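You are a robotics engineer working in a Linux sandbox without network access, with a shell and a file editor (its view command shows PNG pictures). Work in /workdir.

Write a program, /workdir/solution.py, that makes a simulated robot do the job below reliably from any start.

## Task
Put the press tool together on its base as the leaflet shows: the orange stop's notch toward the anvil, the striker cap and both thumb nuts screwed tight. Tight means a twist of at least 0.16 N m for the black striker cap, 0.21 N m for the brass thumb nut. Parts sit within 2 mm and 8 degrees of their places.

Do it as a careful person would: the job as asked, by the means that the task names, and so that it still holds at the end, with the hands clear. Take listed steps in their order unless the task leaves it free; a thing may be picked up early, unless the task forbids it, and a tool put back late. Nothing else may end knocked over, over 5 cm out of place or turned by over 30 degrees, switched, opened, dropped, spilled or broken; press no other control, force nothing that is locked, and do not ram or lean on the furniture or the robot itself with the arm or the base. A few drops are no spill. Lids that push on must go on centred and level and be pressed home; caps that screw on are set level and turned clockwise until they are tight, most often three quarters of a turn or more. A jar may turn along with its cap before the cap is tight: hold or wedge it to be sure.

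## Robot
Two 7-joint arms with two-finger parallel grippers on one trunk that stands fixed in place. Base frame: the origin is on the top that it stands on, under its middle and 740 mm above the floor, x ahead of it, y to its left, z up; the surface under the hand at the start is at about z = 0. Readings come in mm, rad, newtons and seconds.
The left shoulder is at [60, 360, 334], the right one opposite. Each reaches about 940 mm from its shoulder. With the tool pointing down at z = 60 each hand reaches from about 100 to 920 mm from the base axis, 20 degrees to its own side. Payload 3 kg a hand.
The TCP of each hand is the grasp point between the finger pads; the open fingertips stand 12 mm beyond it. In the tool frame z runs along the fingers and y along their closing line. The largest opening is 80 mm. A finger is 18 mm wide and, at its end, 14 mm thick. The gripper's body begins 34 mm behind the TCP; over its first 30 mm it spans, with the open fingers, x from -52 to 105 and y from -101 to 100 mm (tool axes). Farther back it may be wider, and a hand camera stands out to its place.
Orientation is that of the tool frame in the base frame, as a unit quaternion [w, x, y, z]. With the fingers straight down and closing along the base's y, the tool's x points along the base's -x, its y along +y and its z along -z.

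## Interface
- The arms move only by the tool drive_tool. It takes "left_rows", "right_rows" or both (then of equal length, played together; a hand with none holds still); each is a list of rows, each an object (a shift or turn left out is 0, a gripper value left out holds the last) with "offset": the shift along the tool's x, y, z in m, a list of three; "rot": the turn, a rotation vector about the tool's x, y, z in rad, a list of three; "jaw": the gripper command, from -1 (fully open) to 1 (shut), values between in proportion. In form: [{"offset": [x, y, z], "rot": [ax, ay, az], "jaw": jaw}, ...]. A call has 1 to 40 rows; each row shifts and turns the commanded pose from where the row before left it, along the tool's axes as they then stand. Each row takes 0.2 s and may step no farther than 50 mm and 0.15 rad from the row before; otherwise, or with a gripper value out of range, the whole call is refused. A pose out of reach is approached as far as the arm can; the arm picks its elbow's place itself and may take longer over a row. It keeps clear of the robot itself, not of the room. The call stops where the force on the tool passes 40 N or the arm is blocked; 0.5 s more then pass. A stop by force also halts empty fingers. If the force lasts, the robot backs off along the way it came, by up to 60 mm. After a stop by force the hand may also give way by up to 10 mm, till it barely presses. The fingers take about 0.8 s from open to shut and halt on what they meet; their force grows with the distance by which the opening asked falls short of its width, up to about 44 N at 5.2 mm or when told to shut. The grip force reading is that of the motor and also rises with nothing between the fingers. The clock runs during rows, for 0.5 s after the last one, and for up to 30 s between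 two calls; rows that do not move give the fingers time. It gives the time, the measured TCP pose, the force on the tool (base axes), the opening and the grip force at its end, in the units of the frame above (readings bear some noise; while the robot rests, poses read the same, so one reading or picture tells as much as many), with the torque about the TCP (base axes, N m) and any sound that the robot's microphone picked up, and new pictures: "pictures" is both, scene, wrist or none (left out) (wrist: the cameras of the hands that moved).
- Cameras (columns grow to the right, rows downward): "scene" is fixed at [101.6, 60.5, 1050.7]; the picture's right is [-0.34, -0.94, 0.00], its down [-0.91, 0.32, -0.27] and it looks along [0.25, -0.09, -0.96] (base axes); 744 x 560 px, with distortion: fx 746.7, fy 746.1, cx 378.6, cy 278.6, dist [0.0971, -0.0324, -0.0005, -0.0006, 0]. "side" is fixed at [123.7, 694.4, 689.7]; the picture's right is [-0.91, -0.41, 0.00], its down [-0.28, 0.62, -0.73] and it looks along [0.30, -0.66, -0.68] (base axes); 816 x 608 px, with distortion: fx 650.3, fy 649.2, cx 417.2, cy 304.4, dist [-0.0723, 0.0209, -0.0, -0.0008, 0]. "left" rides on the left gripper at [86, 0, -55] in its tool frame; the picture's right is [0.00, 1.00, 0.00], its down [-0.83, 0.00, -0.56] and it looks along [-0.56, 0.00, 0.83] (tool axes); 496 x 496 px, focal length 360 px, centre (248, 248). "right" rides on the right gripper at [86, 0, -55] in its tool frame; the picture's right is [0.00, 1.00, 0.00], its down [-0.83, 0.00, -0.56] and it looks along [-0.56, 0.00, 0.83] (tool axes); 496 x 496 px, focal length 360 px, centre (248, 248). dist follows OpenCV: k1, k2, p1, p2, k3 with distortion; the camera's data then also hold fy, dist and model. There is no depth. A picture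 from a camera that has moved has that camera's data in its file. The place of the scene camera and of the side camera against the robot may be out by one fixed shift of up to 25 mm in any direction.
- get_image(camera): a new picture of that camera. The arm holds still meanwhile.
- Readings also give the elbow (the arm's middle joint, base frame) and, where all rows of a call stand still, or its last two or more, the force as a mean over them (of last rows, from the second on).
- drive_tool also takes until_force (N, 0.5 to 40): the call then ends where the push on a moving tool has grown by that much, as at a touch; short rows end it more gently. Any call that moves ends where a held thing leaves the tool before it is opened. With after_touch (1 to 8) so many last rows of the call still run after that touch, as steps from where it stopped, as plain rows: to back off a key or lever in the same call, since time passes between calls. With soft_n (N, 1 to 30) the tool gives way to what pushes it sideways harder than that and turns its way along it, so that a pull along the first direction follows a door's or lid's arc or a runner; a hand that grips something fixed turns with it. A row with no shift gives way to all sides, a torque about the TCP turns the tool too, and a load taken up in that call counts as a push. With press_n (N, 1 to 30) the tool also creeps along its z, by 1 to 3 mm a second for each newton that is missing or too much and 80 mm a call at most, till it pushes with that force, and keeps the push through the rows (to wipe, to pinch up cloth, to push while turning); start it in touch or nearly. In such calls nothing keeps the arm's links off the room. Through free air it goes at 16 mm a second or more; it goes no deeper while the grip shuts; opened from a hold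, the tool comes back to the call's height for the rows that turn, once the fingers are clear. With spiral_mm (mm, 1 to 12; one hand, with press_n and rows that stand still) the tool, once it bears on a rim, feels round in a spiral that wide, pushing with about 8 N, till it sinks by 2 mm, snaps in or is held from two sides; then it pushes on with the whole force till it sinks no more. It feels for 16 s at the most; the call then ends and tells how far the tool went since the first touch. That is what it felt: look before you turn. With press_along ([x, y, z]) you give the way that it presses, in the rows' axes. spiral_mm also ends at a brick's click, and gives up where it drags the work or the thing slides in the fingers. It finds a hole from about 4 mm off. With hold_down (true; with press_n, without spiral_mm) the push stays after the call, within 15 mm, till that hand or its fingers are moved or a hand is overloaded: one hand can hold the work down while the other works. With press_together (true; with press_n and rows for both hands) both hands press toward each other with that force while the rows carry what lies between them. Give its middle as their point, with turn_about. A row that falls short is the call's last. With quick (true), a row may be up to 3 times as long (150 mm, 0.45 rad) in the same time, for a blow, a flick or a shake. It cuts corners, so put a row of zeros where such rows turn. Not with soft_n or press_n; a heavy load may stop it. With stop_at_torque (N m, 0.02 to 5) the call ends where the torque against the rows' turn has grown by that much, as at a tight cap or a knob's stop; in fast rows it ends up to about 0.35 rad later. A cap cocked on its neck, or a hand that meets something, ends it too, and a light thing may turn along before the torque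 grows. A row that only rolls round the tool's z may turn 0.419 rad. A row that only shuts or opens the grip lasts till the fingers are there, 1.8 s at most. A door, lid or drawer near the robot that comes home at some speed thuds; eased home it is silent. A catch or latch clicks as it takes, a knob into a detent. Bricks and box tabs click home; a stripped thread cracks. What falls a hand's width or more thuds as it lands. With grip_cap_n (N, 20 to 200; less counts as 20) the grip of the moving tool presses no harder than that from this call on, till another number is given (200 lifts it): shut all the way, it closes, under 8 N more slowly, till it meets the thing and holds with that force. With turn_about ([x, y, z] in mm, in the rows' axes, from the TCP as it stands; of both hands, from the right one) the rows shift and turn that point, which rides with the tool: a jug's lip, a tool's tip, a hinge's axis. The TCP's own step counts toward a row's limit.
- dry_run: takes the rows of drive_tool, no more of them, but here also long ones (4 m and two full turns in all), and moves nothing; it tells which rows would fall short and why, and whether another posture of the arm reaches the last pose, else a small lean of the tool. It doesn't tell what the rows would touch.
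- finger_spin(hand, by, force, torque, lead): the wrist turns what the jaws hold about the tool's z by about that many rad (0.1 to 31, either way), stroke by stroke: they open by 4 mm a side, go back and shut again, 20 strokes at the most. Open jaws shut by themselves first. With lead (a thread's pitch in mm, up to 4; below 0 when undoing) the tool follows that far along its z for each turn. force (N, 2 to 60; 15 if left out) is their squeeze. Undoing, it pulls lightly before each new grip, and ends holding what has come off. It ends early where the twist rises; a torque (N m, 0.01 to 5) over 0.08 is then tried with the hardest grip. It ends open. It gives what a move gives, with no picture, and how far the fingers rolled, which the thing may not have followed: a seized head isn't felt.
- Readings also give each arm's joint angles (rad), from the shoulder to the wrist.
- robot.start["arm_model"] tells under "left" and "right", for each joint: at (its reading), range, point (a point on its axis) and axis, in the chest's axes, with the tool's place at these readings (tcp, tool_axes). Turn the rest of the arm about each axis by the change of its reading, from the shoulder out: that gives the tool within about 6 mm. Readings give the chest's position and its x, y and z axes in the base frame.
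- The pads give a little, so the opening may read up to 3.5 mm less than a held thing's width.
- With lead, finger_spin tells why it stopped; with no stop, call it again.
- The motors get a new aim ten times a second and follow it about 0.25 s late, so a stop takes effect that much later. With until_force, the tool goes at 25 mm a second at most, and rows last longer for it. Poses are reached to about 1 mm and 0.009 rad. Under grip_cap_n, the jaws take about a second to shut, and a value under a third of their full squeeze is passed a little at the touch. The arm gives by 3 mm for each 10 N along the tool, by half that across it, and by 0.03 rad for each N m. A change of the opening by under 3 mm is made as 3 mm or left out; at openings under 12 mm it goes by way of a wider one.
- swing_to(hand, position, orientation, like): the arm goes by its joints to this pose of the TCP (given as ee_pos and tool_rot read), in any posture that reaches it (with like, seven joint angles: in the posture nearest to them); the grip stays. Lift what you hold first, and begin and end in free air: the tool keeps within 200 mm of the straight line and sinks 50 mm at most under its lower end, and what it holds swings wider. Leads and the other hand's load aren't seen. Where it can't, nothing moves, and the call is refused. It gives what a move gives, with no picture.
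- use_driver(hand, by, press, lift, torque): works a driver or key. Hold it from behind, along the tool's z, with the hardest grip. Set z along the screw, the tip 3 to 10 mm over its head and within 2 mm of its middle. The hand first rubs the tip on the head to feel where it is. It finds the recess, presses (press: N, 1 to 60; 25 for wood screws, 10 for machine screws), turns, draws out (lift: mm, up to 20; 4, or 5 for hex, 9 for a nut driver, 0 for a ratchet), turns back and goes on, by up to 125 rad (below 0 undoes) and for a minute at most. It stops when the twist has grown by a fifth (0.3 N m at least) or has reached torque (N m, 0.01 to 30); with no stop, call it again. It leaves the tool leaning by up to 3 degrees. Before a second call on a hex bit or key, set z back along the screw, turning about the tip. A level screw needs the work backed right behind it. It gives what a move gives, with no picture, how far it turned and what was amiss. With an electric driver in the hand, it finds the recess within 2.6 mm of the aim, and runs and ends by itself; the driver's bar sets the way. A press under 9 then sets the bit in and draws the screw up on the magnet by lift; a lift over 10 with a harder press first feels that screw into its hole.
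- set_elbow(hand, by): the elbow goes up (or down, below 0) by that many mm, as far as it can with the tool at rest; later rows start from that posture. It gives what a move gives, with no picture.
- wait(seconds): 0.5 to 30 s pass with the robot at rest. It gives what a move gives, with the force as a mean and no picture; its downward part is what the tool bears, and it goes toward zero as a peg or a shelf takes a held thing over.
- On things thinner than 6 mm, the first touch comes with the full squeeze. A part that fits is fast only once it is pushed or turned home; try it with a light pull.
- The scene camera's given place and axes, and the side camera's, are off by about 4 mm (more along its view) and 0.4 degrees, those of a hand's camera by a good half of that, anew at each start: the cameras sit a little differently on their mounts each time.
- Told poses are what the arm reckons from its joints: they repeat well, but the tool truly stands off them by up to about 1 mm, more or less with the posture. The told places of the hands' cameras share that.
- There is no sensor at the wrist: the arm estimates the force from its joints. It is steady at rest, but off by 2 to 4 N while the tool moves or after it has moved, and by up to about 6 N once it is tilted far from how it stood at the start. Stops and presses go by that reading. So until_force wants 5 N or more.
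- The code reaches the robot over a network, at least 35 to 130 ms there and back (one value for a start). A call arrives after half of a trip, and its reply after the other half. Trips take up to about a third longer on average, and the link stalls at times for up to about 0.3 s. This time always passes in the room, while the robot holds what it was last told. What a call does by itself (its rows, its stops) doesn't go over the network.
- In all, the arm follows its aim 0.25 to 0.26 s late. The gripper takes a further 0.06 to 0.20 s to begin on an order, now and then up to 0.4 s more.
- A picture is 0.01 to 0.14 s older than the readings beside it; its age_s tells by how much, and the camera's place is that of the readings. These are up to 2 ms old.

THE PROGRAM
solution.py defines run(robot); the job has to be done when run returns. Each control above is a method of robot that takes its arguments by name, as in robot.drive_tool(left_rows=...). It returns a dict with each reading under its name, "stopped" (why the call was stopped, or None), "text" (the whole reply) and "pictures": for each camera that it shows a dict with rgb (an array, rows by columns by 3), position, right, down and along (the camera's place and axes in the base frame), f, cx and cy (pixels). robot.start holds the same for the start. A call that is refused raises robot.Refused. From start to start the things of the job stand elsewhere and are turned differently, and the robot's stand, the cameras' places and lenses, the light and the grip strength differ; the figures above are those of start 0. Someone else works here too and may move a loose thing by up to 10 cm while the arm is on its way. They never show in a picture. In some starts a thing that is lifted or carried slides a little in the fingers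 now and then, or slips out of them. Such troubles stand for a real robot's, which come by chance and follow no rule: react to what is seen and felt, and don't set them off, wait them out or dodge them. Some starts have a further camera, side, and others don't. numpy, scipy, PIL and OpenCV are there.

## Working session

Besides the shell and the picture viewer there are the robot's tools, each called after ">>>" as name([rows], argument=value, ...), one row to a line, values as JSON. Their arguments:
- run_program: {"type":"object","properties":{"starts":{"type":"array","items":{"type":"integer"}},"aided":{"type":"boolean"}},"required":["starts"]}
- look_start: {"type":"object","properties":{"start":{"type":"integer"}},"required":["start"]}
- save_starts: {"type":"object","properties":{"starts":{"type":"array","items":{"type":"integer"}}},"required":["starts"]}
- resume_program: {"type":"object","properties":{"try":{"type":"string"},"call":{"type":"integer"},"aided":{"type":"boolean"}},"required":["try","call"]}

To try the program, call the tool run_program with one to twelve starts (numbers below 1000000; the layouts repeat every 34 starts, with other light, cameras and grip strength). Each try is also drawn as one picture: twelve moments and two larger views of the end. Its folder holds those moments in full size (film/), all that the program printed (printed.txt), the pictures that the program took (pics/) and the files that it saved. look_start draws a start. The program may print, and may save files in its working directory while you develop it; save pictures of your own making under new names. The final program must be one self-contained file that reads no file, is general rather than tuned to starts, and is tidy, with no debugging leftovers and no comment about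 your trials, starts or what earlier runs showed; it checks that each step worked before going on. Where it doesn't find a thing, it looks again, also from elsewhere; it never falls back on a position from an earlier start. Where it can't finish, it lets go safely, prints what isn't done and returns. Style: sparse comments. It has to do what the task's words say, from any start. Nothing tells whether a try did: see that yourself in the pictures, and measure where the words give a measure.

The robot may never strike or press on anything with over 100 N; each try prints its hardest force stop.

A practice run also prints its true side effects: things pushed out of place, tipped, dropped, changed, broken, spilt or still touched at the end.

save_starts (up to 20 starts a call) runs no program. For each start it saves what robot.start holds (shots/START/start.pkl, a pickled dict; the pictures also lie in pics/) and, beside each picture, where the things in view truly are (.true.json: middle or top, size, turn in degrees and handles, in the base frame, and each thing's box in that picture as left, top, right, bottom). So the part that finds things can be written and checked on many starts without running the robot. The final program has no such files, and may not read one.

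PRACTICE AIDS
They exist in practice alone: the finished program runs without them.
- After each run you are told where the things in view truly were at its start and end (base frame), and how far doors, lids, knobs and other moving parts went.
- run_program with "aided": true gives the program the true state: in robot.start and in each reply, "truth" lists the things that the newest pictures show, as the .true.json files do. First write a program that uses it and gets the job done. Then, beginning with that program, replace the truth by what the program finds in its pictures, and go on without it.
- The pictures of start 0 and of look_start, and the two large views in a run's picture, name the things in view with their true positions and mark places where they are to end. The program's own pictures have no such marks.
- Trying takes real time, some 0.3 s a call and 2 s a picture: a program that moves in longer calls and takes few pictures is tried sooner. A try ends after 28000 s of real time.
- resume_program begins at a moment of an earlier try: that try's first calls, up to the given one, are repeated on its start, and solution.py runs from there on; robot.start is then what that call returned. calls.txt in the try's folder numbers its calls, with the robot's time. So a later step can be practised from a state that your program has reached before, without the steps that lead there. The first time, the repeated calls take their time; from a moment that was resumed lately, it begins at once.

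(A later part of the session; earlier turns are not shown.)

```bash
cd /workdir; cat src/60_carry.py src/45_rig.py
```

```text
# ---------------------------------------------------------------- grips and seats

def over_table(tool, balls):
    return (tool(balls[:, :3])[:, 2] - balls[:, 3]).min()


class Grip:
    """A way to hold a part that rests in a given lie, the fingertips reaching down to `floor`.

    `tool` is the tool's pose in the part's frame; `lift` is how far over the table it has to let the part go.
    """

    def __init__(self, width, floor, lean=0.0, yaw=0.0, along=0.0, cost=0.0, askew=0.0, lie=0, rest=Pose()):
        height = floor + 12 * np.cos(lean) + 9 * abs(np.sin(lean))
        back = 4.0 * (lean > 0.8 and not lie)
        tool = Pose(rot=rot_x(askew)) @ flat_pose(along, 0, height, yaw) @ Pose((back, 0, 0), TOOL_DOWN @ rot_y(lean))
        self.tool, self.lift = rest.inverse() @ tool, 25 * abs(askew) + (1 - floor) * (floor < 0)
        self.fits = over_table(tool, HAND_BODY) + self.lift > 2.5
        self.width, self.askew, self.lie = width, askew, lie
        self.cost = cost + (1.0 + 1.5 * abs(lean) if lean else 0) + 6 * abs(askew)


ALL_LEANS = (0.0, 0.35, -0.3, 0.6, -0.45, 0.85, -0.56, 0.95, -0.7, 1.1)


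def leaning(width, floor, **how):
    """A grip at each lean that keeps the hand off the table."""
    return [grip for grip in (Grip(width, floor, lean, **how) for lean in ALL_LEANS) if grip.fits]


def righting(kind, lie, width, floor, along):
    """Grips for a fallen part: steep ones by which the hand can tip it up, then others that only move it."""
    rest = resting(kind, LIES[kind][lie])
    grips = [Grip(width, floor, lean, yaw, along, 0.0 if steep else 6.0, lie=lie, rest=rest)
             for lean, yaw in itertools.product(ALL_LEANS, (0, np.pi)) for steep in [lean < -0.4 if yaw else lean > 0.8]
             if steep or abs(lean) < 0.4]
    if shows_yaw(SHAPES[kind], rest):
        ends = np.percentile(rest(SHAPES[kind].corners)[:, 0], (0, 100))
        grips += [Grip(np.ptp(ends), min(floor, 5), lean, yaw, ends.mean(), 12.0, lie=lie, rest=rest)
                  for lean in ALL_LEANS[:5] for yaw in (np.pi / 2, -np.pi / 2)]
    return [grip for grip in grips if grip.fits]


GRIPS = {
    "anvil": leaning(30, 12),
    "dowel": leaning(8, 18),
    "stop": [grip for yaw in (np.pi / 2, -np.pi / 2) for grip in leaning(72, 2, yaw=yaw)]
    + [grip for yaw in (0, np.pi) for along in (24, -24) for grip in leaning(22, 2, yaw=yaw, along=along, cost=1.0)],
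    "collar": leaning(26, 14),
    "stripper": [grip for along in (-2, 25, -25, 46, -46) for grip in leaning(36, 1, along=along, cost=abs(along) / 20)]
    + [grip for along in (64, -64) for floor, cost in ((-5, 3.3), (1, 6.0)) for grip in leaning(36, floor, along=along, cost=cost)],
    "spring": leaning(26, 20),
    "plate": [grip for along in (0, 25, -25, 46, -46) for grip in leaning(46, 2, along=along, cost=abs(along) / 15)]
    + [grip for k in range(6) for grip in leaning(27.6, 15, yaw=k * np.pi / 6, cost=4.0)[:6]],
    "punch": leaning(20, 57),
    "cap": leaning(38, 5),
    "nut": leaning(32, 6),
}
# A plate that lies aslant leaves no room under its low side for a finger square to it.
ASKEW_GRIPS = [Grip(48, 1, lean, 0, along, abs(along) / 15, askew) for lean in ALL_LEANS[:3]
               for along in (0, 20, -20, 35, -35) for askew in (0.15, -0.15, 0.3, -0.3)]
RIGHTING_GRIPS = {row[:2]: righting(*row) for row in (
    ("anvil", 1, 30, 5.5, 12), ("anvil", 2, 30, 5.5, 5), ("dowel", 1, 8, 0.3, 11.5), ("stop", 1, 72, 5.5, 11),
    ("stop", 2, 72, 5.5, 11), ("collar", 1, 25, 5.2, 9), ("spring", 1, 25, 5.2, 11), ("punch", 1, 20, 3, 31),
    ("punch", 2, 12, 42, 9), ("cap", 1, 37, 8, 3), ("cap", 2, 38, 9, -1), ("cap", 3, 38, 12, 3),
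    ("nut", 1, 31, 5.5, 9), ("nut", 2, 32, 2, 5))}


def grips_for(part):
    return RIGHTING_GRIPS[part.kind, part.lie] if part.lie else GRIPS[part.kind]


def equivalents(kind, pose):
    """The poses in which a part looks the same as in this one and a grip meets it the same way up."""
    if abs(pose.rot[2, 2]) < 0.7:
        end_for_end = Pose(SHAPES[kind].height * UP, rot_y(np.pi) if kind == "stop" else rot_x(np.pi))
        return [pose, pose @ end_for_end] if kind in ("dowel", "collar", "spring", "stop") else [pose]
    count = 24 if SHAPES[kind].round else 1 if kind == "stop" else 2
    return [pose @ flat_pose(0, 0, 0, 2 * np.pi * k / count) for k in range(count)]


class Load(Thing):
    """A part in the fingers; its pose is in the tool's frame."""

    def __init__(self, kind, pose, grip):
        super().__init__(kind, pose)
        self.grip, self.width = grip, grip.width

    @property
    def ideal(self):
        return Load(self.kind, self.grip.tool.inverse(), self.grip)

    def as_planned(self):
        """The load as its grip would have it, unless it lies well off that."""
        return self.ideal if np.all(np.less(self.ideal.pose.apart(self.pose), (2.5, 0.05))) else self


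class Seat:
    """Where a part belongs, in the base's frame.

    Its foot first meets the work at height `entry`; the fingers may let go `drops` above the seat.
    """

    def __init__(self, kind, x, y, z, entry, drops=(0,), torque=None):
        self.kind, self.pose, self.depth = kind, flat_pose(x, y, z), entry - z
        self.drops, self.torque = drops, torque
        self.part, self.tight = None, False

    @property
    def done(self):
        return bool(self.part) and (self.tight or not self.torque)

    @property
    def rest(self):
        """How far over the seat the part stays when it is let go."""
        return self.drops[0] if self.torque else 0.0


def leaflet_seats():
    sides = (-1, 1)
    return [
        Seat("anvil", 0, 0, 14, BASE_TOP, (0, 2)),
        *(Seat("dowel", s * DOWEL_X, DOWEL_Y, 14, BASE_TOP) for s in sides),
        Seat("stop", 0, DOWEL_Y - 2, BASE_TOP, 48, (0, 2)),
        *(Seat("collar", s * POST_X, 0, BASE_TOP, POST_TOP, (41, 47)) for s in sides),
        Seat("stripper", 0, 0, 50, POST_TOP, (0, 10, 22, 34)),
        *(Seat("spring", s * POST_X, 0, 58, POST_TOP, (2, 8, 16)) for s in sides),
        Seat("plate", 0, 0, 90, POST_TOP),
        Seat("punch", 0, 0, 51.5, 110, (0, 4, 8, 12)),
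        Seat("cap", 0, 0, 105, 119, (4,), 0.16),
        *(Seat("nut", s * POST_X, 0, 104, POST_TOP, (8.8,), 0.21) for s in sides),
    ]


HOVER = 18.0


def ways_in(tool, rise=5.0):
    """Extra costs and poses by which to come down to a tool pose, straight down for at least `rise`."""
    yield 0.0, [tool.moved(max(rise, 25) * UP - 35 * tool.rot[:, 2]), tool.moved(max(rise, 25) * UP), tool]
    yield 1.0, [tool.moved(max(rise, 28) * UP), tool]
    if rise <= 5:
        yield 2.0, [tool.moved(5 * UP - 45 * tool.rot[:, 2]), tool.moved(5 * UP), tool]


def plan_pick(rig, hand, part, grip, limit=np.inf):
    rise = 25.0 if part.kind == "dowel" and not part.lie else 5.0
    if rig.room.of("base")[0].distance(np.r_[part.pose.pos[:2], BASE_TOP / 2]) < -10:
        rise = POST_TOP + 10 - part.pose.pos[2]
    spares = [(22, 0.0), (9, 1.0)] + [(4, 4.0)] * bool(part.lie)
    options = [Leg(extra + cost, poses, min(grip.width + spare, OPEN), pose)
               for spare, extra in spares for pose in equivalents(part.kind, part.pose)
               for cost, poses in ways_in(pose @ grip.tool, rise)]
    return best_leg(rig.planner(hand, skip=[part]), hand, options, limit)


def plan_place(rig, hand, load, base, seat, skip=()):
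    """The leg that brings a load down to its seat; a plate first stops aside, where it doesn't hide the base."""
    planner, gap, options = rig.planner(hand, skip), min(load.grip.width + 8, OPEN), []
    for drop, pose in itertools.product(seat.drops, equivalents(seat.kind, base.pose @ seat.pose)):
        tool, cost = pose @ load.pose.inverse(), 0.1 * (drop - seat.drops[0])
        poses = [tool.moved((seat.depth + HOVER) * UP), tool.moved(drop * UP)]
        sides = (1, -1) if seat.kind in PLATES else ()
        for aside in (poses[0].moved(105 * s * pose.rot[:, 1]) for s in sides):
            if planner.hand_gap(aside.pos[None], aside.rot[None], hand_balls(gap, load)) > 8:
                options.append(Leg(cost, [aside] + poses, gap, pose))
        options.append(Leg(cost + 2.0 * bool(sides), poses, gap, pose))
    return best_leg(planner, hand, options)


def plan_rest(rig, hand, load, spot, skip=()):
    """The leg that sets a load down on a spot of the table, upright or else no worse than it lay.

    A stubby part that has to be stood up may be let go a little tipped, as it rocks upright by itself.
    """
    grip, gap = load.grip, min(load.grip.width + 14, OPEN)
    held = Pose(load.pose.pos, load.pose.rot @ rot_x(grip.askew / 2))
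    for lie, tip in itertools.product(LIES[load.kind][:grip.lie + 1], (0, 0.1, -0.1, 0.2, -0.2, 0.3, -0.3)):
        if tip and lie[2, 2] == 1 and (not grip.lie or load.kind in ("dowel", "punch")):
            continue
        tool = resting(load.kind, lie @ from_rotvec(tip * held.rot[1])).moved(grip.lift * UP) @ held.inverse()
        if over_table(tool, HAND_BODY) > 2.4 and over_table(tool, finger_balls(gap)) > 0:
            options = [Leg(cost, poses, gap, place @ resting(load.kind, lie))
                       for place in (flat_pose(*spot, 0, k * np.pi / 6) for k in range(12))
                       for cost, poses in ways_in(place @ tool)]
            return best_leg(rig.planner(hand, skip), hand, options)


def free_spots(room, radius, near, skip=()):
    """Spots of bare table with room for a part and the fingers, roomy ones near a place first."""
    spots = np.array([(x, y, 5.0) for x in range(200, 500, 25) for y in np.arange(room.right_wall + 130, 480, 25)])
    things = [t for t in room.things if t not in skip] + both_mounts(80.0)
    space = np.min([t.distance(spots) for t in things], axis=0) - radius
    merit = np.where(space > 22, np.minimum(space, 90) - 0.15 * np.linalg.norm(spots - near, axis=1), -np.inf)
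    while merit.max() > -np.inf:
        spot = spots[merit.argmax()]
        merit[np.linalg.norm(spots - spot, axis=1) < 70] = -np.inf
        yield spot[:2]


def plan_turn(rig, part):
    """The leg that brings a hand down round a screwed part and turns it by one stroke, and that stroke."""
    upright, *leant = GRIPS[part.kind][:3]
    best, limit = None, np.inf
    for extra, grips, sweep in ((0, [upright], 2.4), (1.5, [upright], 1.2), (4, leant, 1.2), (6, [upright] + leant, 0.6)):
        options = [Leg(extra + cost, [tool.moved(height * UP), tool, pose @ flat_pose(0, 0, 0, -sweep) @ grip.tool], grip.width + 8)
                   for grip in grips for pose in equivalents(part.kind, part.pose) for tool in [pose @ grip.tool]
                   for cost, height in ((0.0, 45), (1.0, 22))]
        for hand in rig.hands if extra + 1 < limit else ():
            leg = best_leg(rig.planner(hand, [part]), hand, options, limit)
            if leg:
                best, limit = (leg, sweep), leg.cost
    if not best:
        raise Trouble(f"no hand can turn the {part.kind}")
    return best


class Leg:
    """Poses that a hand runs through with a given opening, and the pose of the part at the last of them.

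    Once it is planned, `hand` is the hand and `q` its posture at the first pose.
    """

    def __init__(self, cost, poses, gap, part=None):
        self.cost, self.poses, self.gap, self.part = cost, poses, gap, part
        self.hand = self.q = None


def best_leg(planner, hand, options, limit=np.inf):
    """The cheapest of the legs that the arm can run, or None."""
    best = None
    least = {end: planner.least_cost(end, hand.q) for end in {option.poses[-1] for option in options}}
    for option in sorted(options, key=lambda leg: leg.cost + least[leg.poses[-1]]):
        if option.cost + least[option.poses[-1]] + 0.2 >= limit:
            break
        found = planner.reach(option.poses, hand_balls(option.gap), hand.q, limit - option.cost)
        if found:
            best = copy.copy(option)
            best.cost, best.hand, best.q = found[0] + option.cost, hand, found[1]
            limit = best.cost
    return best


class Rig:
    """The robot, its latest readings and what it knows of the room."""

    def __init__(self, robot):
        self.robot, self.reading = robot, dict(robot.start)
        self.hands = [Hand(self, name) for name in ("left", "right")]
        self.room = Room()
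        self.rng = np.random.default_rng(0)
        self.bumps = 0

    def call(self, control, **arguments):
        """Runs a control; returns why it was stopped or refused, or None."""
        try:
            reply = getattr(self.robot, control)(**arguments)
        except self.robot.Refused as refusal:
            return f"refused: {refusal}"
        self.reading.update(reply)
        return reply["stopped"]

    def other(self, hand):
        return self.hands[hand is self.hands[0]]

    def planner(self, hand, skip=(), as_it_stands=False):
        other = self.other(hand)
        return Planner(hand.arm, self.room, other.arm, other.q if as_it_stands else None, skip)

    def make_way(self, hand, postures):
        """Parks the other arm, if need be, clear of the postures that this one is to take."""
        other = self.other(hand)
        wanted = np.concatenate([body_balls(hand.arm, q) for q in [hand.q] + list(postures)])

        def room_left(q):
            balls = body_balls(other.arm, q)[FIRST_UPPER + 3:]
            apart = np.linalg.norm(balls[:, None, :3] - wanted[:, :3], axis=-1) - balls[:, 3:] - wanted[:, 3]
            return min(apart.min(), 130)

        best = room_left(other.q) + 30
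        if best < 130 or other.pose.pos[2] < 300:
            clear = self.planner(other).gap(np.array(PARKED), other.balls()) > 20
            for q in sorted(itertools.compress(PARKED, clear), key=lambda q: -room_left(q)):
                if (room_left(q) > best or other.pose.pos[2] < 300) and self.swing(other, q):
                    break

    def hop(self, hand, goal, halvings=3):
        """Swings straight to a posture, by halves where the robot refuses the whole; False if it doesn't get there."""
        half = (hand.q + goal) / 2
        stopped = hand.swing(goal)
        if stopped and not stopped.startswith("refused"):
            self.bumps += 1
            raise (Trouble if self.bumps < 6 else Hopeless)(f"the {hand.name} arm was stopped on its way: {stopped}")
        return not stopped or halvings > 0 and all(self.hop(hand, q, halvings - 1) for q in (half, goal))

    def swing(self, hand, goal):
        """Takes an arm to a posture by a clear way; False if there is none."""
        for _ in range(4):
            if np.abs(hand.q - goal).max() < 0.03:
                return True
            route = self.planner(hand, as_it_stands=True).route(hand.q, goal, hand.balls(), self.rng)
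            if route is None:
                break
            if hand.load:
                route = [q for a, b in zip([hand.q] + route, route) for q in hand.arm.hops(a, b)]
            for q in route:
                if not self.hop(hand, q) or q is not route[-1] and np.abs(hand.arm.balls(hand.q) - hand.arm.balls(q)).max() > 40:
                    break
            else:
                return True
        return False

    def go(self, hand, goal, later=()):
        self.make_way(hand, [goal, *later])
        if not self.swing(hand, goal):
            hand.arm.shunned = np.r_[hand.arm.shunned, [goal]]
            raise Trouble(f"the {hand.name} arm finds no clear way")

    def look_at(self, target, distance, bearing=None, hands=None):
        """A list with a picture of a spot, looking along the bearing if an arm can; empty if no arm gets there."""
        options = []
        for lean, yaw in itertools.product((-0.3, 0.0), np.arange(12) * np.pi / 6):
            rot = rot_z(yaw) @ TOOL_DOWN @ rot_y(lean)
            tool = Pose(target - rot @ CAMERA_MOUNT(distance * UP), rot)
            options.append(Leg(0 if bearing is None else 1.5 * abs(wrap(yaw - bearing)), [tool], OPEN))
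        legs = [best_leg(self.planner(hand), hand, options) for hand in hands or self.hands if not hand.load]
        for leg in sorted(filter(None, legs), key=lambda leg: leg.cost):
            self.make_way(leg.hand, [leg.q])
            if self.swing(leg.hand, leg.q):
                return [leg.hand.picture()]
        return []
```

```bash
cd /workdir; cat dev/log.py; ls runs | tail -60 | tr '\n' ' '; grep -l "GONE" runs/02[2-7]*/log.txt | wc -l; grep -h "GONE" runs/02[2-7]*/log.txt | cut -c1-150 | head -40
```

```text
# ---- development logging
import pickle as _pk, time as _tm, os as _os, sys as _sys, traceback as _tb
_LOG = open('log.txt', 'w', buffering=1)
np.set_printoptions(precision=1, suppress=True, linewidth=200)
def log(*a): print(*a, file=_LOG)
_KIND={'press tool base':'base','brass anvil':'anvil','steel dowel':'dowel','orange back stop':'stop','black stop collar':'collar','blue die spring':'spring','silver stripper plate':'stripper','red top plate':'plate','steel punch':'punch','black striker cap':'cap','brass thumb nut':'nut','wooden pin block':'block','wooden plate rest':'rack','press tool leaflet':'leaflet'}
class Spy:
    truth = None
    def __init__(s, robot):
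        s._r = robot; s.start = robot.start; s.Refused = robot.Refused; s.n = 0; s.last = robot.start; s.job = None
        _os.makedirs('rec', exist_ok=True)
    def __getattr__(s, name):
        f = getattr(s._r, name)
        def g(**kw):
            s.n += 1
            try: r = f(**kw)
            except s.Refused as e:
                log(f'  #{s.n} REFUSED', name, e, np.array(kw.get('position', 0)), np.round(kw.get('like', 0), 2).tolist()); raise
            if name == 'get_image':
                Spy.truth = r.get('truth')
                c = kw['camera']
                p = dict(r['pictures'][c]); p['rgb'] = cv2.imencode('.png', p['rgb'])[1]
                state = s.job and {'things': [(t.kind, t.pose.pos, t.pose.rot) for t in s.job.room.things], 'loads': {h.name: (h.load.kind, h.load.pose.pos, h.load.pose.rot) for h in s.job.rig.hands if h.load}}
                _pk.dump((c, p, dict({k: v for k, v in s.last.items() if k not in ('pictures', 'text', 'truth', 'arm_model')}, state=state), r.get('truth')), open(f'rec/{s.n:04d}_{c}.pkl', 'wb'))
                log(f'  #{s.n} pic {c}')
            else:
                s.last = r
                h = kw.get('hand') or ('left' if 'left_rows' in kw else 'right')
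                o = {k: (round(v, 2) if isinstance(v, float) else v) for k, v in kw.items() if k not in ('hand', 'left_rows', 'right_rows', 'position', 'orientation', 'like', 'press_along')}
                extra = (r['stopped'] or '').split('): ')[-1][:60]
                heard = [l for l in r.get('text', '').split('\n') if 'sound' in l or 'micro' in l or 'hear' in l]
                log(f"  #{s.n} t{r['time']} {name[:5]} {h[0]}", np.array(r[h + '_ee_pos']), 'F', np.array(r[h + '_ft_force']), 'Tz', r[h + '_torque'][2], 'gap', r[h + '_finger_gap'], r[h + '_grip_force'], o or '', extra or '', heard or '')
            return r
        return g
def _vs_truth(kind, middle):
    T = [t for t in Spy.truth or [] if _KIND.get(t['name']) == kind]
    if not T: return ''
    t = min(T, key=lambda t: np.linalg.norm(middle - t['centre']))
    return f"err {middle - t['centre']} true tilt {t.get('tilt')}"
def _show(x):
    if isinstance(x, Sighting): return f'<{x.kind} {x.middle} tilt {np.degrees(x.pose.tilt):.0f} s{x.score:.2f} sh{x.fit.share:.2f} n{x.fit.count} t{x.tinted:.2f} c{x.crowded:.2f} {_vs_truth(x.kind, x.middle)}>'
    if isinstance(x, Thing): return f'<{x.kind} {x.pose.pos}' + (f' lie {x.lie}' if x.kind in LIES and x.lie else '') + '>'
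    if isinstance(x, Seat): return f'seat:{x.kind}'
    if isinstance(x, Hand): return x.name
    if isinstance(x, Leg): return f'leg({x.hand.name} {x.cost:.1f} gap {x.gap})'
    if isinstance(x, Grip): return f'grip({x.width} {x.cost:.1f} askew {x.askew} lie {x.lie})'
    if isinstance(x, (list, tuple)): return '[' + ' '.join(filter(None, map(_show, x))) + ']'
    if isinstance(x, (Picture, Pose)): return ''
    return f'{x:.2f}' if isinstance(x, float) else str(x)
_DEPTH = [0]
_SEEN = []
def _wrap(cls, name, before=True, seen=False):
    f = getattr(cls, name)
    def g(self, *a, **k):
        if before: log('>', name, *map(_show, a))
        t = _tm.process_time(); del _SEEN[:]
        r = f(self, *a, **k)
        if not before: log('<', name, '->', _show(r), *(map(_show, sorted(_SEEN, key=lambda s: -s.score)[:2]) if seen else ()), '%.1fs' % (_tm.process_time() - t))
        return r
    setattr(cls, name, g)
for _n in ('recover', 'pick', 'put_down', 'set_aside', 'deliver', 'tighten', 'find_near', 'find_lost', 'relocate_base', 'finish', 'search'): _wrap(Job, _n)
for _n in ('find_base', 'find_part', 'find_load', 'height_over_seat'): _wrap(Job, _n, False, True)
_insp = Job.inspect
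def _insp2(self, part):
    t = _tm.process_time(); del _SEEN[:]; _insp(self, part); s = [x for x in _SEEN if x.pose is part.pose]
    log('< inspect', _show(part), _show(s[-1:]), 'kept' if part in self.room.things else 'DROPPED', '%.1fs' % (_tm.process_time() - t))
Job.inspect = _insp2
_hs = held_sighting
def held_sighting(load, picture):
    r = _hs(load, picture); T = [t for t in Spy.truth or [] if _KIND.get(t['name']) == load.kind]
    if T:
        t = min(T, key=lambda t: np.linalg.norm(picture.tool.pos - t['centre'])); c = picture.tool.inverse()(t['centre'])
        log('< HELD', load.kind, 'true-grasp', c - load.grip.tool.inverse()(load.shape.height / 2 * UP), 'tilt', t.get('tilt'), 'seen-true', picture.tool.inverse()(r.middle) - c, 'tilt %.0f sh %.2f' % (np.degrees(r.pose.tilt), r.fit.share))
    del _SEEN[:]
    return r
for _n in ('direct_pick', 'insert', 'twist_borne', 'measure'): _wrap(Job, _n, False)
_si = Sighting.__init__
def _si2(self, *a, **k): _si(self, *a, **k); _SEEN.append(self)
Sighting.__init__ = _si2
_inv = inventory
def inventory(room, pictures, wanted):
    old = list(room.things); w = dict(wanted); t = _tm.process_time(); _inv(room, pictures, wanted); del _SEEN[:]
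    log('< inventory', w if len(w) < 8 else '', 'missing', dict(+wanted), room.right_wall, room.back_wall, '%.1fs' % (_tm.process_time() - t))
    for t in room.things:
        if t not in old: log('    ', _show(t))
_clutter = clutter
def clutter(room, pictures):
    r = _clutter(room, pictures); log('< clutter', [(t.pose.pos[:2].round().tolist(), t.shape.solids[0].half[:2].round().tolist()) for t in r]); return r
_gone = Job.gone
def _gone2(self, pictures):
    r = _gone(self, pictures)
    if r: log('< GONE', _show(r))
    return r
Job.gone = _gone2
_ji = Job.__init__
def _ji2(self, rig): _ji(self, rig); rig.robot.job = self
Job.__init__ = _ji2
_print = print
def print(*a, **k):
    if not k: _print('!!', *a, file=_LOG)
    if isinstance(_sys.exception(), ValueError): _print('!! VALUEERROR', _tb.format_exc(), file=_LOG)
    if k or 'trying' not in str(a[0]): _print(*a, **k)
_run = run
def run(robot):
    try: _run(Spy(robot))
    except Exception:
        log('!! CRASH', _tb.format_exc()); raise
    log('cpu', _tm.process_time())
_route = Planner.route
def _route2(self, start, goal, balls, rng):
    t = _tm.process_time(); r = _route(self, start, goal, balls, rng)
    if r is None:
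        q = np.array([start, goal]); pl, ro = self.arm.frames(q)
        log('< NO ROUTE', start.round(2).tolist(), goal.round(2).tolist(), pl[:, 6].round().tolist(), 'arm', self.arm_gap(q), 'hand', self.hand_gap(pl[:, 6], ro[:, 6], balls), '%.1fs' % (_tm.process_time() - t))
    return r
Planner.route = _route2
015_start90 015_start91 015_start99 016_start2 017_start90 018_start90 019_start90 020_start90 021_start75 022_start75 023_start75 023_start83 024_start68 024_start71 024_start77 024_start92 025_start102 025_start105 025_start108 025_start111 025_start114 025_start117 025_start70 025_start72 025_start83 025_start89 025_start91 025_start99 026_start114 026_start70 026_start72 026_start74 026_start78 026_start79 026_start83 026_start84 026_start86 026_start87 026_start88 026_start93 027_start114 027_start143 027_start144 027_start149 027_start150 027_start158 027_start160 027_start69 027_start73 027_start79 027_start85 027_start94 028_start61 028_start62 028_start63 028_start64 029_start61 029_start63 029_start66 029_start67 12
< GONE [<anvil [179.4  76.   11. ] tilt 0 s0.67 sh0.67 n280 t0.91 c0.00 err [-53.6 -44.    0. ] true tilt 0>]
< GONE [<dowel [ 318. -221.    0.]>]
< GONE [<dowel [367. -57.   0.]>]
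< GONE [<dowel [ 367. -254.    0.]>]
< GONE [<collar [248. -30.   0.]>]
< GONE [<anvil [232.9 134.4  11. ] tilt 0 s0.70 sh0.70 n204 t0.93 c0.03 err [-33.1 -28.6   0. ] true tilt 0>]
< GONE [<spring [148.4 -27.5  16. ] tilt 0 s0.78 sh0.78 n176 t0.97 c0.00 err [-1.6  0.5  0. ] true tilt 0>]
< GONE [<spring [149.7 -27.9  15.4] tilt 0 s0.70 sh0.88 n56 t0.85 c0.03 err [-0.3  0.1 -0.6] true tilt 0>]
< GONE [<collar [ 157.4 -260.9   13. ] tilt 0 s0.68 sh0.68 n189 t0.87 c0.00 err [-77.6 -36.9   0. ] true tilt 0>]
< GONE [<anvil [256.8 -42.6  11. ] tilt 0 s0.87 sh0.87 n244 t0.79 c0.00 err [-28.2  39.4   0. ] true tilt 0>]
< GONE [<plate [ 450.2 -909.8    0. ]>]
< GONE [<cap [ 361.8 -706.2   16. ] tilt 0 s0.79 sh0.79 n306 t0.94 c0.00 err [-65.2 -57.2   0. ] true tilt 0>]
< GONE [<spring [ 465.1 -400.2   16. ] tilt 0 s0.89 sh0.89 n174 t0.97 c0.00 err [ -6.9 -48.2   0. ] true tilt 0>]
< GONE [<nut [448.4  57.5   8. ] tilt 0 s0.73 sh0.73 n222 t0.93 c0.01 err [33.4 50.5  0. ] true tilt 0>]
< GONE [<punch [ 303.2 -592.3   33.5] tilt 0 s0.56 sh0.56 n271 t0.95 c0.00 err [ 1.2  0.7 -0.5] true tilt 0>]
< GONE [<punch [ 302.3 -593.7   33.5] tilt 0 s0.87 sh0.87 n132 t1.00 c0.01 err [ 0.3 -0.7 -0.5] true tilt 0>]
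< GONE [<stop [334.3  48.3   6. ] tilt 0 s0.62 sh0.62 n276 t0.87 c0.03 err [ 37.3 -35.7   0. ] true tilt 0>]
< GONE [<spring [443.4  83.2  16. ] tilt 0 s0.86 sh0.86 n194 t0.97 c0.00 err [  6.4 -60.8   0. ] true tilt 0>]
```

```bash
cd /workdir; cat src/25_plan.py src/40_hand.py
```

```text
# ---------------------------------------------------------------- clearance and planning

def box_balls(x, y, z, radius, spacing):
    """Balls that line the faces of a box given by its three spans."""
    axes = [np.linspace(lo + radius, hi - radius, max(int(np.ceil((hi - lo - 2 * radius) / spacing)), 1) + 1)
            for lo, hi in map(sorted, (x, y, z))]
    grid = np.stack(np.meshgrid(*axes), -1).reshape(-1, 3)
    grid = grid[((grid == grid.min(0)) | (grid == grid.max(0))).any(1)]
    return np.c_[grid, np.full(len(grid), radius)]


HAND_BODY = np.concatenate([
    box_balls((-21, 21), (-103, 103), (-52, -34), 7, 9),
    box_balls((-22, 22), (-103, 103), (-118, -44), 21, 14),
    box_balls((-32, 32), (-45, 45), (-125, -70), 24, 16),
    box_balls((-52, -28), (-16, 16), (-83, -44), 2, 8),
    box_balls((75, 111), (-16, 16), (-86, -49), 4, 8),
    [(x, 0, -95 + (x - 28) * 0.39, 8) for x in range(28, 85, 6)]])
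HAND_CORE = np.array([(0, y, z, 24) for y in (-80, -40, 0, 40, 80) for z in (-55, -92)]
                     + [(93, 0, -67, 22), (55, 0, -84, 10), (-40, 0, -62, 22), (0, 0, -10, 24)], float)
HAND_MIDDLE, HAND_RADIUS = vec(0, 0, -50), 135.0
FAR = 40.0


@functools.lru_cache(maxsize=64)
def finger_balls(gap):
    return np.concatenate([box_balls((-half, half), (s * (gap / 2 + inner), s * (gap / 2 + outer)), z, 2, 6) for s in (1, -1)
                           for half, inner, outer, z in ((9, 0, 15, (-5, 12)), (10, 6, 21, (-14, -4)), (10.5, 10, 27, (-34, -13)))])


def hand_balls(gap, load=None):
    """The hand in the tool's frame, with a held thing whose pose is given in that frame."""
    held = [np.c_[load.pose(load.shape.corners), np.zeros(len(load.shape.corners))]] if load else []
    return np.concatenate([HAND_BODY, finger_balls(gap)] + held)


def fixture(solids, pose, doubt):
    return Thing("fixture", pose, doubt, Shape(solids))


def arm_mount(shoulder, doubt):
    return fixture([drum(74, 0, 135), drum(62, 0, 270), Solid(75, 92, 25, 0, 15, x=-78), Solid(70, 70, 25, 0, 95, x=-75)],
                   flat_pose(*shoulder[:2]), doubt)


def both_mounts(doubt):
    return [arm_mount((60, y), doubt) for y in (360, -360)]


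MAST = [fixture([drum(50, 0, 80), Solid(82, 27, 4, 96, 118, x=-8)], Pose(), 10.0),
        fixture([Solid(17, 17, 3, 0, 720)], Pose((0, 0, 116), rot_y(-0.2)), 14.0),
        fixture([Solid(60, 110, 10, 810, 920, x=-130)], Pose(), 14.0)]


class Room:
    """What is known of the table: its bounds and the things on it."""

    def __init__(self):
        self.right_wall, self.back_wall = -490.0, 690.0
        self.things = []

    def of(self, kind):
        return [t for t in self.things if t.kind == kind]

    def wall_gap(self, points):
        return np.minimum(points[..., 1] - self.right_wall, self.back_wall - points[..., 0])

    def workable(self, points):
        """Which points of the top are far enough from its edges and from the robot for a hand to get there."""
        inside = (self.wall_gap(points) > 30) & (points[..., 0] > -20) & (points[..., 1] < 720)
        return inside & np.all([t.distance(points) > 0 for t in MAST[:1] + both_mounts(20.0)], axis=0)


def body_balls(arm, q):
    return np.r_[np.c_[arm.balls(q), LINK_BALLS[:, 4]], np.c_[arm.tool(q)(HAND_CORE[:, :3]), HAND_CORE[:, 3]]]


PARKED = [vec(turn, back, 0, bend, 0, wrist, 0) for back, bend, wrist in ((-0.35, 1.75, 1.5), (-0.45, 1.0, 1.9))
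          for turn in (0, -0.7, 0.7, -1.4, 1.4)]


class Obstacles:
    """The solids of some things, each with an upright box round it for a quick first test."""

    def __init__(self, things):
        pairs = [(thing, solid) for thing in things for solid in thing.shape.solids]
        self.solids = [(thing.pose.inverse(), solid, thing.doubt) for thing, solid in pairs]
        self.centres = np.array([thing.pose(solid.centre) for thing, solid in pairs])
        self.halves = np.array([np.abs(thing.pose.rot) @ solid.half + thing.doubt + FAR for thing, solid in pairs])

    def gap(self, points, radii):
        """The least distance of each batch of balls, or FAR."""
        flat, sizes = points.reshape(-1, 3), np.tile(radii, len(points))
        low, high = (np.ascontiguousarray(flat.T) + s * sizes for s in (-1, 1))
        first, last, gaps = self.centres - self.halves, self.centres + self.halves, np.full(len(flat), FAR)
        for k in np.flatnonzero(((first < high.max(1)) & (last > low.min(1))).all(1)):
            near = np.flatnonzero(((first[k, :, None] < high) & (last[k, :, None] > low)).all(0))
            if len(near):
                inverse, solid, doubt = self.solids[k]
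                gaps[near] = np.minimum(gaps[near], solid.distance(inverse(flat[near])) - doubt - sizes[near])
        return gaps.reshape(len(points), -1).min(1)


class Planner:
    """Finds postures and ways for one arm. With no posture given, the other arm is taken to make way."""

    def __init__(self, arm, room, other_arm, other_q=None, skip=()):
        self.arm, self.room = arm, room
        self.mount = Obstacles([arm_mount(arm.shoulder, 25.0)])
        self.obstacles = Obstacles(MAST + [arm_mount(other_arm.shoulder, 29.0)] + [t for t in room.things if t not in skip])
        self.other = body_balls(other_arm, PARKED[0])[:FIRST_UPPER + 3] if other_q is None else body_balls(other_arm, other_q)
        self.other[:FIRST_UPPER, 3] += 17

    def other_gap(self, points):
        squares = (points ** 2).sum(-1)[..., None] - 2 * points @ self.other[:, :3].T + (self.other[:, :3] ** 2).sum(1)
        return (np.sqrt(np.maximum(squares, 0)) - self.other[:, 3]).min(-1) - 24

    def hand_gap(self, places, rots, balls):
        """Clearance of the hand at a batch of tool poses; the table counts only when it is touched."""
        points, radii = places[:, None] + balls[:, :3] @ rots.transpose(0, 2, 1), balls[:, 3]
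        over_table = (points[..., 2] - radii).min(1)
        gap = np.minimum(self.obstacles.gap(points, radii), self.mount.gap(points, radii))
        gap = np.minimum(gap, (self.room.wall_gap(points) - radii).min(1))
        near = self.other_gap(places + rots @ HAND_MIDDLE) < HAND_RADIUS + gap
        gap[near] = np.minimum(gap[near], (self.other_gap(points[near]) - radii).min(1))
        return np.where(over_table < -0.01, over_table, gap)

    def arm_gap(self, q):
        """Clearance of the links at a batch of postures, from the room and from the robot."""
        centres, radii = self.arm.balls(q), LINK_BALLS[:, 4]
        moving, sizes = centres[:, FIRST_UPPER:], radii[FIRST_UPPER:]
        gap = (np.min([self.room.wall_gap(moving), moving[..., 2] - 30, self.other_gap(moving)], axis=0) - sizes).min(1)
        gap = np.min([gap, self.obstacles.gap(moving, sizes), self.mount.gap(centres[:, FIRST_FORE:], radii[FIRST_FORE:])], axis=0)
        places, rots = self.arm.frames(q)
        ends = np.concatenate([centres[:, FIRST_WRIST:], places[:, 6:] + HAND_CORE[:, :3] @ rots[:, 6].transpose(0, 2, 1)], 1)
        near = slice(0, FIRST_UPPER + 3)
        apart = np.linalg.norm(ends[:, :, None] - centres[:, None, near], axis=-1)
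        own = apart - np.r_[radii[FIRST_WRIST:], HAND_CORE[:, 3]][:, None] - radii[near]
        return np.minimum(gap, (own - np.where(np.arange(near.stop) < FIRST_UPPER, 27, 10)).min((1, 2)))

    def gap(self, q, balls):
        places, rots = self.arm.frames(q)
        return np.minimum(self.arm_gap(q), self.hand_gap(places[:, 6], rots[:, 6], balls))

    def strain(self, q, gap=FAR):
        """How awkward postures are."""
        twisted = 0.35 * np.abs(q[:, 2]) + 0.45 * np.abs(q[:, 4]) + 0.15 * np.abs(q[:, 0])
        stretched = 2 * np.maximum(1.0 - q[:, 3], 0)
        cramped = 8 * np.maximum(0.25 - self.arm.slack(q), 0) + 3 * np.maximum(-0.6 - q[:, 1], 0) + 0.04 * (FAR - gap)
        shunned = (np.abs(q[:, None] - self.arm.shunned)[..., :6].max(-1) < 0.4).sum(1)
        return twisted + stretched + cramped + 6 * self.arm.folded(q) + 4 * shunned

    def fit_postures(self, pose):
        q = self.arm.postures(pose, 0.03)
        return q[(self.arm.slack(q) > 0.05) & (q[:, 3] > 0.62)]

    def least_cost(self, pose, now):
        """About the least that it can cost to reach a pose."""
        q = self.fit_postures(pose)
        return (self.strain(q) + 0.08 * np.abs(q - now).sum(1)).min(initial=np.inf)

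    def reach(self, poses, balls, now, limit):
        """The cost and the first posture of the best way to run through poses, or None if it is over the limit."""
        steps = [poses[0]]
        for a, b in zip(poses, poses[1:]):
            length, angle = a.apart(b)
            count = int(max(length / 35, angle / 0.3)) + 1
            steps += [a.toward(b, (i + 1) / count) for i in range(count)]
        hand = self.hand_gap(np.array([p.pos for p in steps]), np.array([p.rot for p in steps]), balls).min()
        if hand < 0:
            return None
        tightness = 3 / (1.5 + hand)
        q = self.fit_postures(steps[-1])
        q = q[self.strain(q) + tightness < limit]
        cost = np.zeros(len(q))
        for pose in steps[::-1]:
            if not len(q):
                return None
            q, good = self.arm.follow(q, pose)
            gap = self.arm_gap(q)
            cost = np.maximum(cost, self.strain(q, gap))
            order = np.argsort(cost)
            order = order[(good & (gap > 0) & (self.arm.slack(q) > 0.05) & (cost + tightness < limit))[order]]
            keep = np.r_[order[:6], order[6::max(len(order) // 14, 1)]]
            q, cost = q[keep], cost[keep]
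        cost = cost + 0.08 * np.abs(q - now).sum(1) + tightness
        return (cost.min(), q[cost.argmin()]) if (cost < limit).any() else None

    def swing_is_clear(self, a, b, balls, margins):
        """Whether the straight way between two postures is clear and keeps the tool near its chord."""
        share = np.linspace(0, 1, int(np.abs(b - a).max() / 0.05) + 3)
        q = a + share[:, None] * (b - a)
        places = self.arm.frames(q)[0][:, 6]
        chord = places[0] + share[:, None] * (places[-1] - places[0])
        if np.linalg.norm(places - chord, axis=1).max() > 170 or places[:, 2].min() < places[[0, -1], 2].min() - 35:
            return False
        travel = np.abs(b - a).max() * share
        wanted = np.minimum(np.minimum(margins[0] - 2 + 12 * travel, margins[1] - 2 + 12 * travel[::-1]), 14)
        return all((self.gap(q[k::3], balls) > wanted[k::3]).all() for k in (1, 2, 0))

    def waypoints(self, start, goal, spread, rng):
        """Postures over both ends and strewn about the way between them, half of them tilted like the ends."""
        share = np.r_[0, 1, np.clip(rng.uniform(-0.1, 1.1, 60), 0, 1)][:, None]
        q = start + share * (goal - start)
        q[2:] += rng.normal(0, spread, (60, 7)) * (0.7, 0.5, 0.7, 0.5, 1.0, 0.6, 0.7)
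        places, rots = (values[:, 6] for values in self.arm.frames(q))
        up = apply(rots, unit(rots[0, 2] + share * (rots[1, 2] - rots[0, 2])))
        places[2:, 2] = np.maximum(places[:2, 2].min(), 110) + spread * 200 * rng.random(60)
        places[:2, 2] += spread * 130
        tidy = self.arm.follow(q, Pose(places, from_rotvec(np.cross(up, UP)) @ rots))[0]
        q = np.r_[tidy[:2], rng.permutation(np.r_[tidy[2:32], q[32:]])]
        q = np.clip(q, self.arm.low + 0.07, self.arm.high - 0.07)
        return q[(self.arm.frames(q)[0][:, 6, 2] > 70) & (self.arm.folded(q) < 0.5)]

    def route(self, start, goal, balls, rng):
        """Postures to swing through from start to goal, or None."""
        nodes, blocked = np.array([start, goal]), set()
        for spread in (0, 0.4, 0.25, 0.9, 1.6):
            if spread:
                extra = self.waypoints(start, goal, spread, rng)
                nodes = np.r_[nodes, extra[self.gap(extra, balls) > 10][:26]]
            margins = self.gap(nodes, balls)
            places, rots = (values[:, 6] for values in self.arm.frames(nodes))
            toll = 0.4 + np.maximum(places[:, 2] - max(places[:2, 2].max(), 150), 0) / 200
            toll += 2 * np.linalg.norm(rots[:, None, 2] - rots[:2, 2], axis=-1).min(1)
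            length = np.linalg.norm(nodes[:, None] - nodes, axis=-1)
            queue, done, budget = [(length[0, 1], 0.0, (0,))], set(), len(blocked) + 200
            while queue and len(blocked) < budget:
                _, spent, path = heapq.heappop(queue)
                last, hop = path[-1], list(path[-2:])
                if last in done or path[-2:] in blocked:
                    continue
                if last and not self.swing_is_clear(*nodes[hop], balls, margins[hop]):
                    blocked.add(path[-2:])
                    continue
                if last == 1:
                    return list(nodes[list(path[1:])])
                done.add(last)
                for n in set(range(len(nodes))) - done:
                    cost = spent + length[last, n] + toll[n] * (n != 1)
                    heapq.heappush(queue, (cost + 1.5 * length[n, 1], cost, path + (n,)))
        return None


# ---------------------------------------------------------------- hands

CAMERA_MOUNT = Pose((86, 0, -55), rot_y(-np.arcsin(0.5623)) @ rot_z(np.pi / 2))
OPEN = 80.0
OPEN_PADS = Shape([], [stroke(*[(x, s * y, z) for x, y, z in line], step=0.7) for s in (1, -1) for line in (
    ((8.7, 43.5, 9.5), (8.7, 49, 9.5)), ((8.7, 49.4, 9), (8.7, 49.5, -3)), ((6, 49.3, -4.8), (-7.5, 49.3, -4.8)),
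    ((-10.15, 49, -4.8), (-10.15, 41, -4.8)), ((-8.7, 40.15, -4), (-8.7, 40.15, 1)))])


def finger_shape(gap):
    return Shape([Solid(half, (outer - inner) / 2, 0, z0, z1, y=s * (gap + inner + outer) / 2) for s in (1, -1)
                  for half, inner, outer, z0, z1 in ((9, 0, 15.5, -5, 12), (10, 9, 22, -14, -4), (10.5, 12, 27, -34, -13))])


class Links:
    """An arm as a chain of balls that hide things in pictures."""

    def __init__(self, balls):
        self.balls = balls

    def hides(self, points, eye):
        centres, length = self.balls[:, :3] - eye, np.linalg.norm(points - eye, axis=1, keepdims=True)
        along = (points - eye) / length @ centres.T
        return ((along > 0) & (along < length) & ((centres ** 2).sum(1) - along ** 2 < self.balls[:, 3] ** 2)).any(1)


class Hand:
    """One arm with its gripper and camera."""

    def __init__(self, rig, name):
        self.rig, self.name = rig, name
        self.arm = Arm(rig.reading["arm_model"][name], rig.reading["chest position"])
        self.aim = self.pose
        self.mount, self.mount_share = CAMERA_MOUNT, 0.5
        self.table = None
        self.load = None

    def read(self, key):
        return np.array(self.rig.reading[f"{self.name}_{key}"], float)

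    @property
    def pose(self):
        return Pose(self.read("ee_pos"), Rotation.from_quat(np.roll(self.read("tool_rot"), -1)).as_matrix())

    @property
    def q(self):
        return self.read("joint angles") * self.arm.signs

    @property
    def gap(self):
        return float(self.read("finger_gap"))

    def holds(self, width):
        return abs(self.gap + 1.5 - width) < 4.5 and self.read("grip_force") > 5

    def balls(self):
        return hand_balls(self.gap, self.load)

    def rows(self, start, poses, step):
        rows = []
        for goal in poses:
            length, angle = start.apart(goal)
            count = int(max(length / step, angle / 0.13)) + 1
            for i in range(count):
                a, b = start.toward(goal, i / count), start.toward(goal, (i + 1) / count)
                change = a.inverse() @ b
                rows.append({"offset": (change.pos / 1000).tolist(), "rot": to_rotvec(change.rot).tolist()})
            start = goal
        return rows

    def drive(self, rows, goal=None, **options):
        """Plays rows; returns why they stopped early, or None."""
        for first in range(0, len(rows), 40):
            stopped = self.rig.call("drive_tool", **{f"{self.name}_rows": rows[first:first + 40]}, **options)
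            if stopped:
                break
        if not stopped and goal and np.any(np.greater(goal.apart(self.pose), (7, 0.08))):
            stopped = "fell short"
        self.aim = self.pose if stopped or goal is None else goal
        return stopped

    def move(self, *poses, step=30.0, gap=None, **options):
        """Goes through poses on straight lines."""
        rows = self.rows(self.aim, poses, step)
        if gap is not None:
            rows[0]["jaw"] = 1 - gap / 40
        return self.drive(rows, poses[-1], **options)

    def must_move(self, *poses, **options):
        stopped = self.move(*poses, **options)
        if stopped:
            raise Trouble(f"the {self.name} hand did not get through: {stopped}")

    def shift(self, by, **options):
        return self.move(self.aim.moved(by), **options)

    def turn(self, angle, feed, **options):
        """Turns the tool clockwise about the plumb line through its TCP while lowering it."""
        down = -self.aim.rot[2]
        axis, most = (UP, 0.41) if down[2] > 0.998 else (down, 0.14)
        count = int(abs(angle) / most) + 1
        rows = [{"rot": (axis * angle / count).tolist(), "offset": (down * feed / count / 1000).tolist()}] * count
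        return self.drive(rows, Pose(self.aim.pos - feed * UP, self.aim.rot @ from_rotvec(axis * angle)), **options)

    def turn_back(self, pose):
        if self.turn(-to_rotvec(pose.rot @ self.aim.rot.T)[2], (self.aim.pos - pose.pos)[2]):
            raise Trouble(f"the {self.name} hand could not turn back")

    def settle(self, pose, point=(0, 0, 0)):
        """Corrects the aim until a point of the tool stands where the pose puts it."""
        for tolerance in (0.5, 0.7):
            now = self.pose
            miss, turn = pose(point) - now(point), to_rotvec(pose.rot @ now.rot.T)
            if np.linalg.norm(miss * (1, 1, 0.5)) < tolerance and np.linalg.norm(turn) < 0.012:
                break
            rot = from_rotvec(0.8 * turn) @ self.aim.rot
            self.must_move(Pose(self.aim(point) + 0.7 * miss - rot @ point, rot))

    def set_jaws(self, gap):
        for _ in range(3):
            if not self.drive([{"jaw": 1 - min(gap, OPEN) / 40}], self.aim):
                break

    def swing(self, q):
        pose = self.arm.tool(q)
        stopped = self.rig.call("swing_to", hand=self.name, position=pose.pos.tolist(), like=(q * self.arm.signs).tolist(),
                                orientation=np.roll(Rotation.from_matrix(pose.rot).as_quat(), 1).tolist())
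        self.aim = self.pose if stopped else pose
        return stopped

    def calibrate(self, data):
        """Finds where the camera sits from the dark outlines of the open pads."""
        grey = np.mean(data["rgb"], axis=2)
        around = np.concatenate([(8.7, y, 2) + grid(9, 1.0, np.eye(3)[1:]) for y in (45, -45)])
        levels = sample(cv2.blur(grey, (3, 3)), Picture(data, CAMERA_MOUNT).project(around))
        for dark in np.maximum(np.percentile(levels, (25, 40)), 5):
            outlines = Picture(dict(data, rgb=np.dstack([50 * np.clip(grey / dark, 1.2, 2.2)] * 3)), CAMERA_MOUNT)
            guess = slide(OPEN_PADS, Pose(), [outlines], grid(9.5, 0.7, np.eye(3)))
            fit = Fit(OPEN_PADS, guess, [outlines], freedoms(5 * np.eye(3)), (4, 3, 2.5))
            if fit.share > self.mount_share:
                self.mount, self.mount_share = CAMERA_MOUNT.moved(-fit.pose.pos), fit.share

    def picture(self, data=None):
        """A picture whose camera place follows from the tool's; `tool` holds the tool's pose."""
        data = data or self.rig.robot.get_image(camera=self.name)["pictures"][self.name]
        if self.gap > OPEN - 0.4 and self.mount_share < 0.93:
            self.calibrate(data)
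        tool = Pose(self.read("ee_pos"), told_place(data).rot @ CAMERA_MOUNT.rot.T)
        picture = Picture(data, tool @ self.mount, self.table)
        if picture.sees_table:
            self.table = picture.table
        picture.tool = tool
        robot = [Thing("fingers", tool, shape=finger_shape(self.gap))] + MAST
        for hand in self.rig.hands:
            links = body_balls(hand.arm, hand.q)
            robot += [Links(links[:FIRST_WRIST] if hand is self else links), arm_mount(hand.arm.shoulder, 0)]
        return picture.without(*robot)
```

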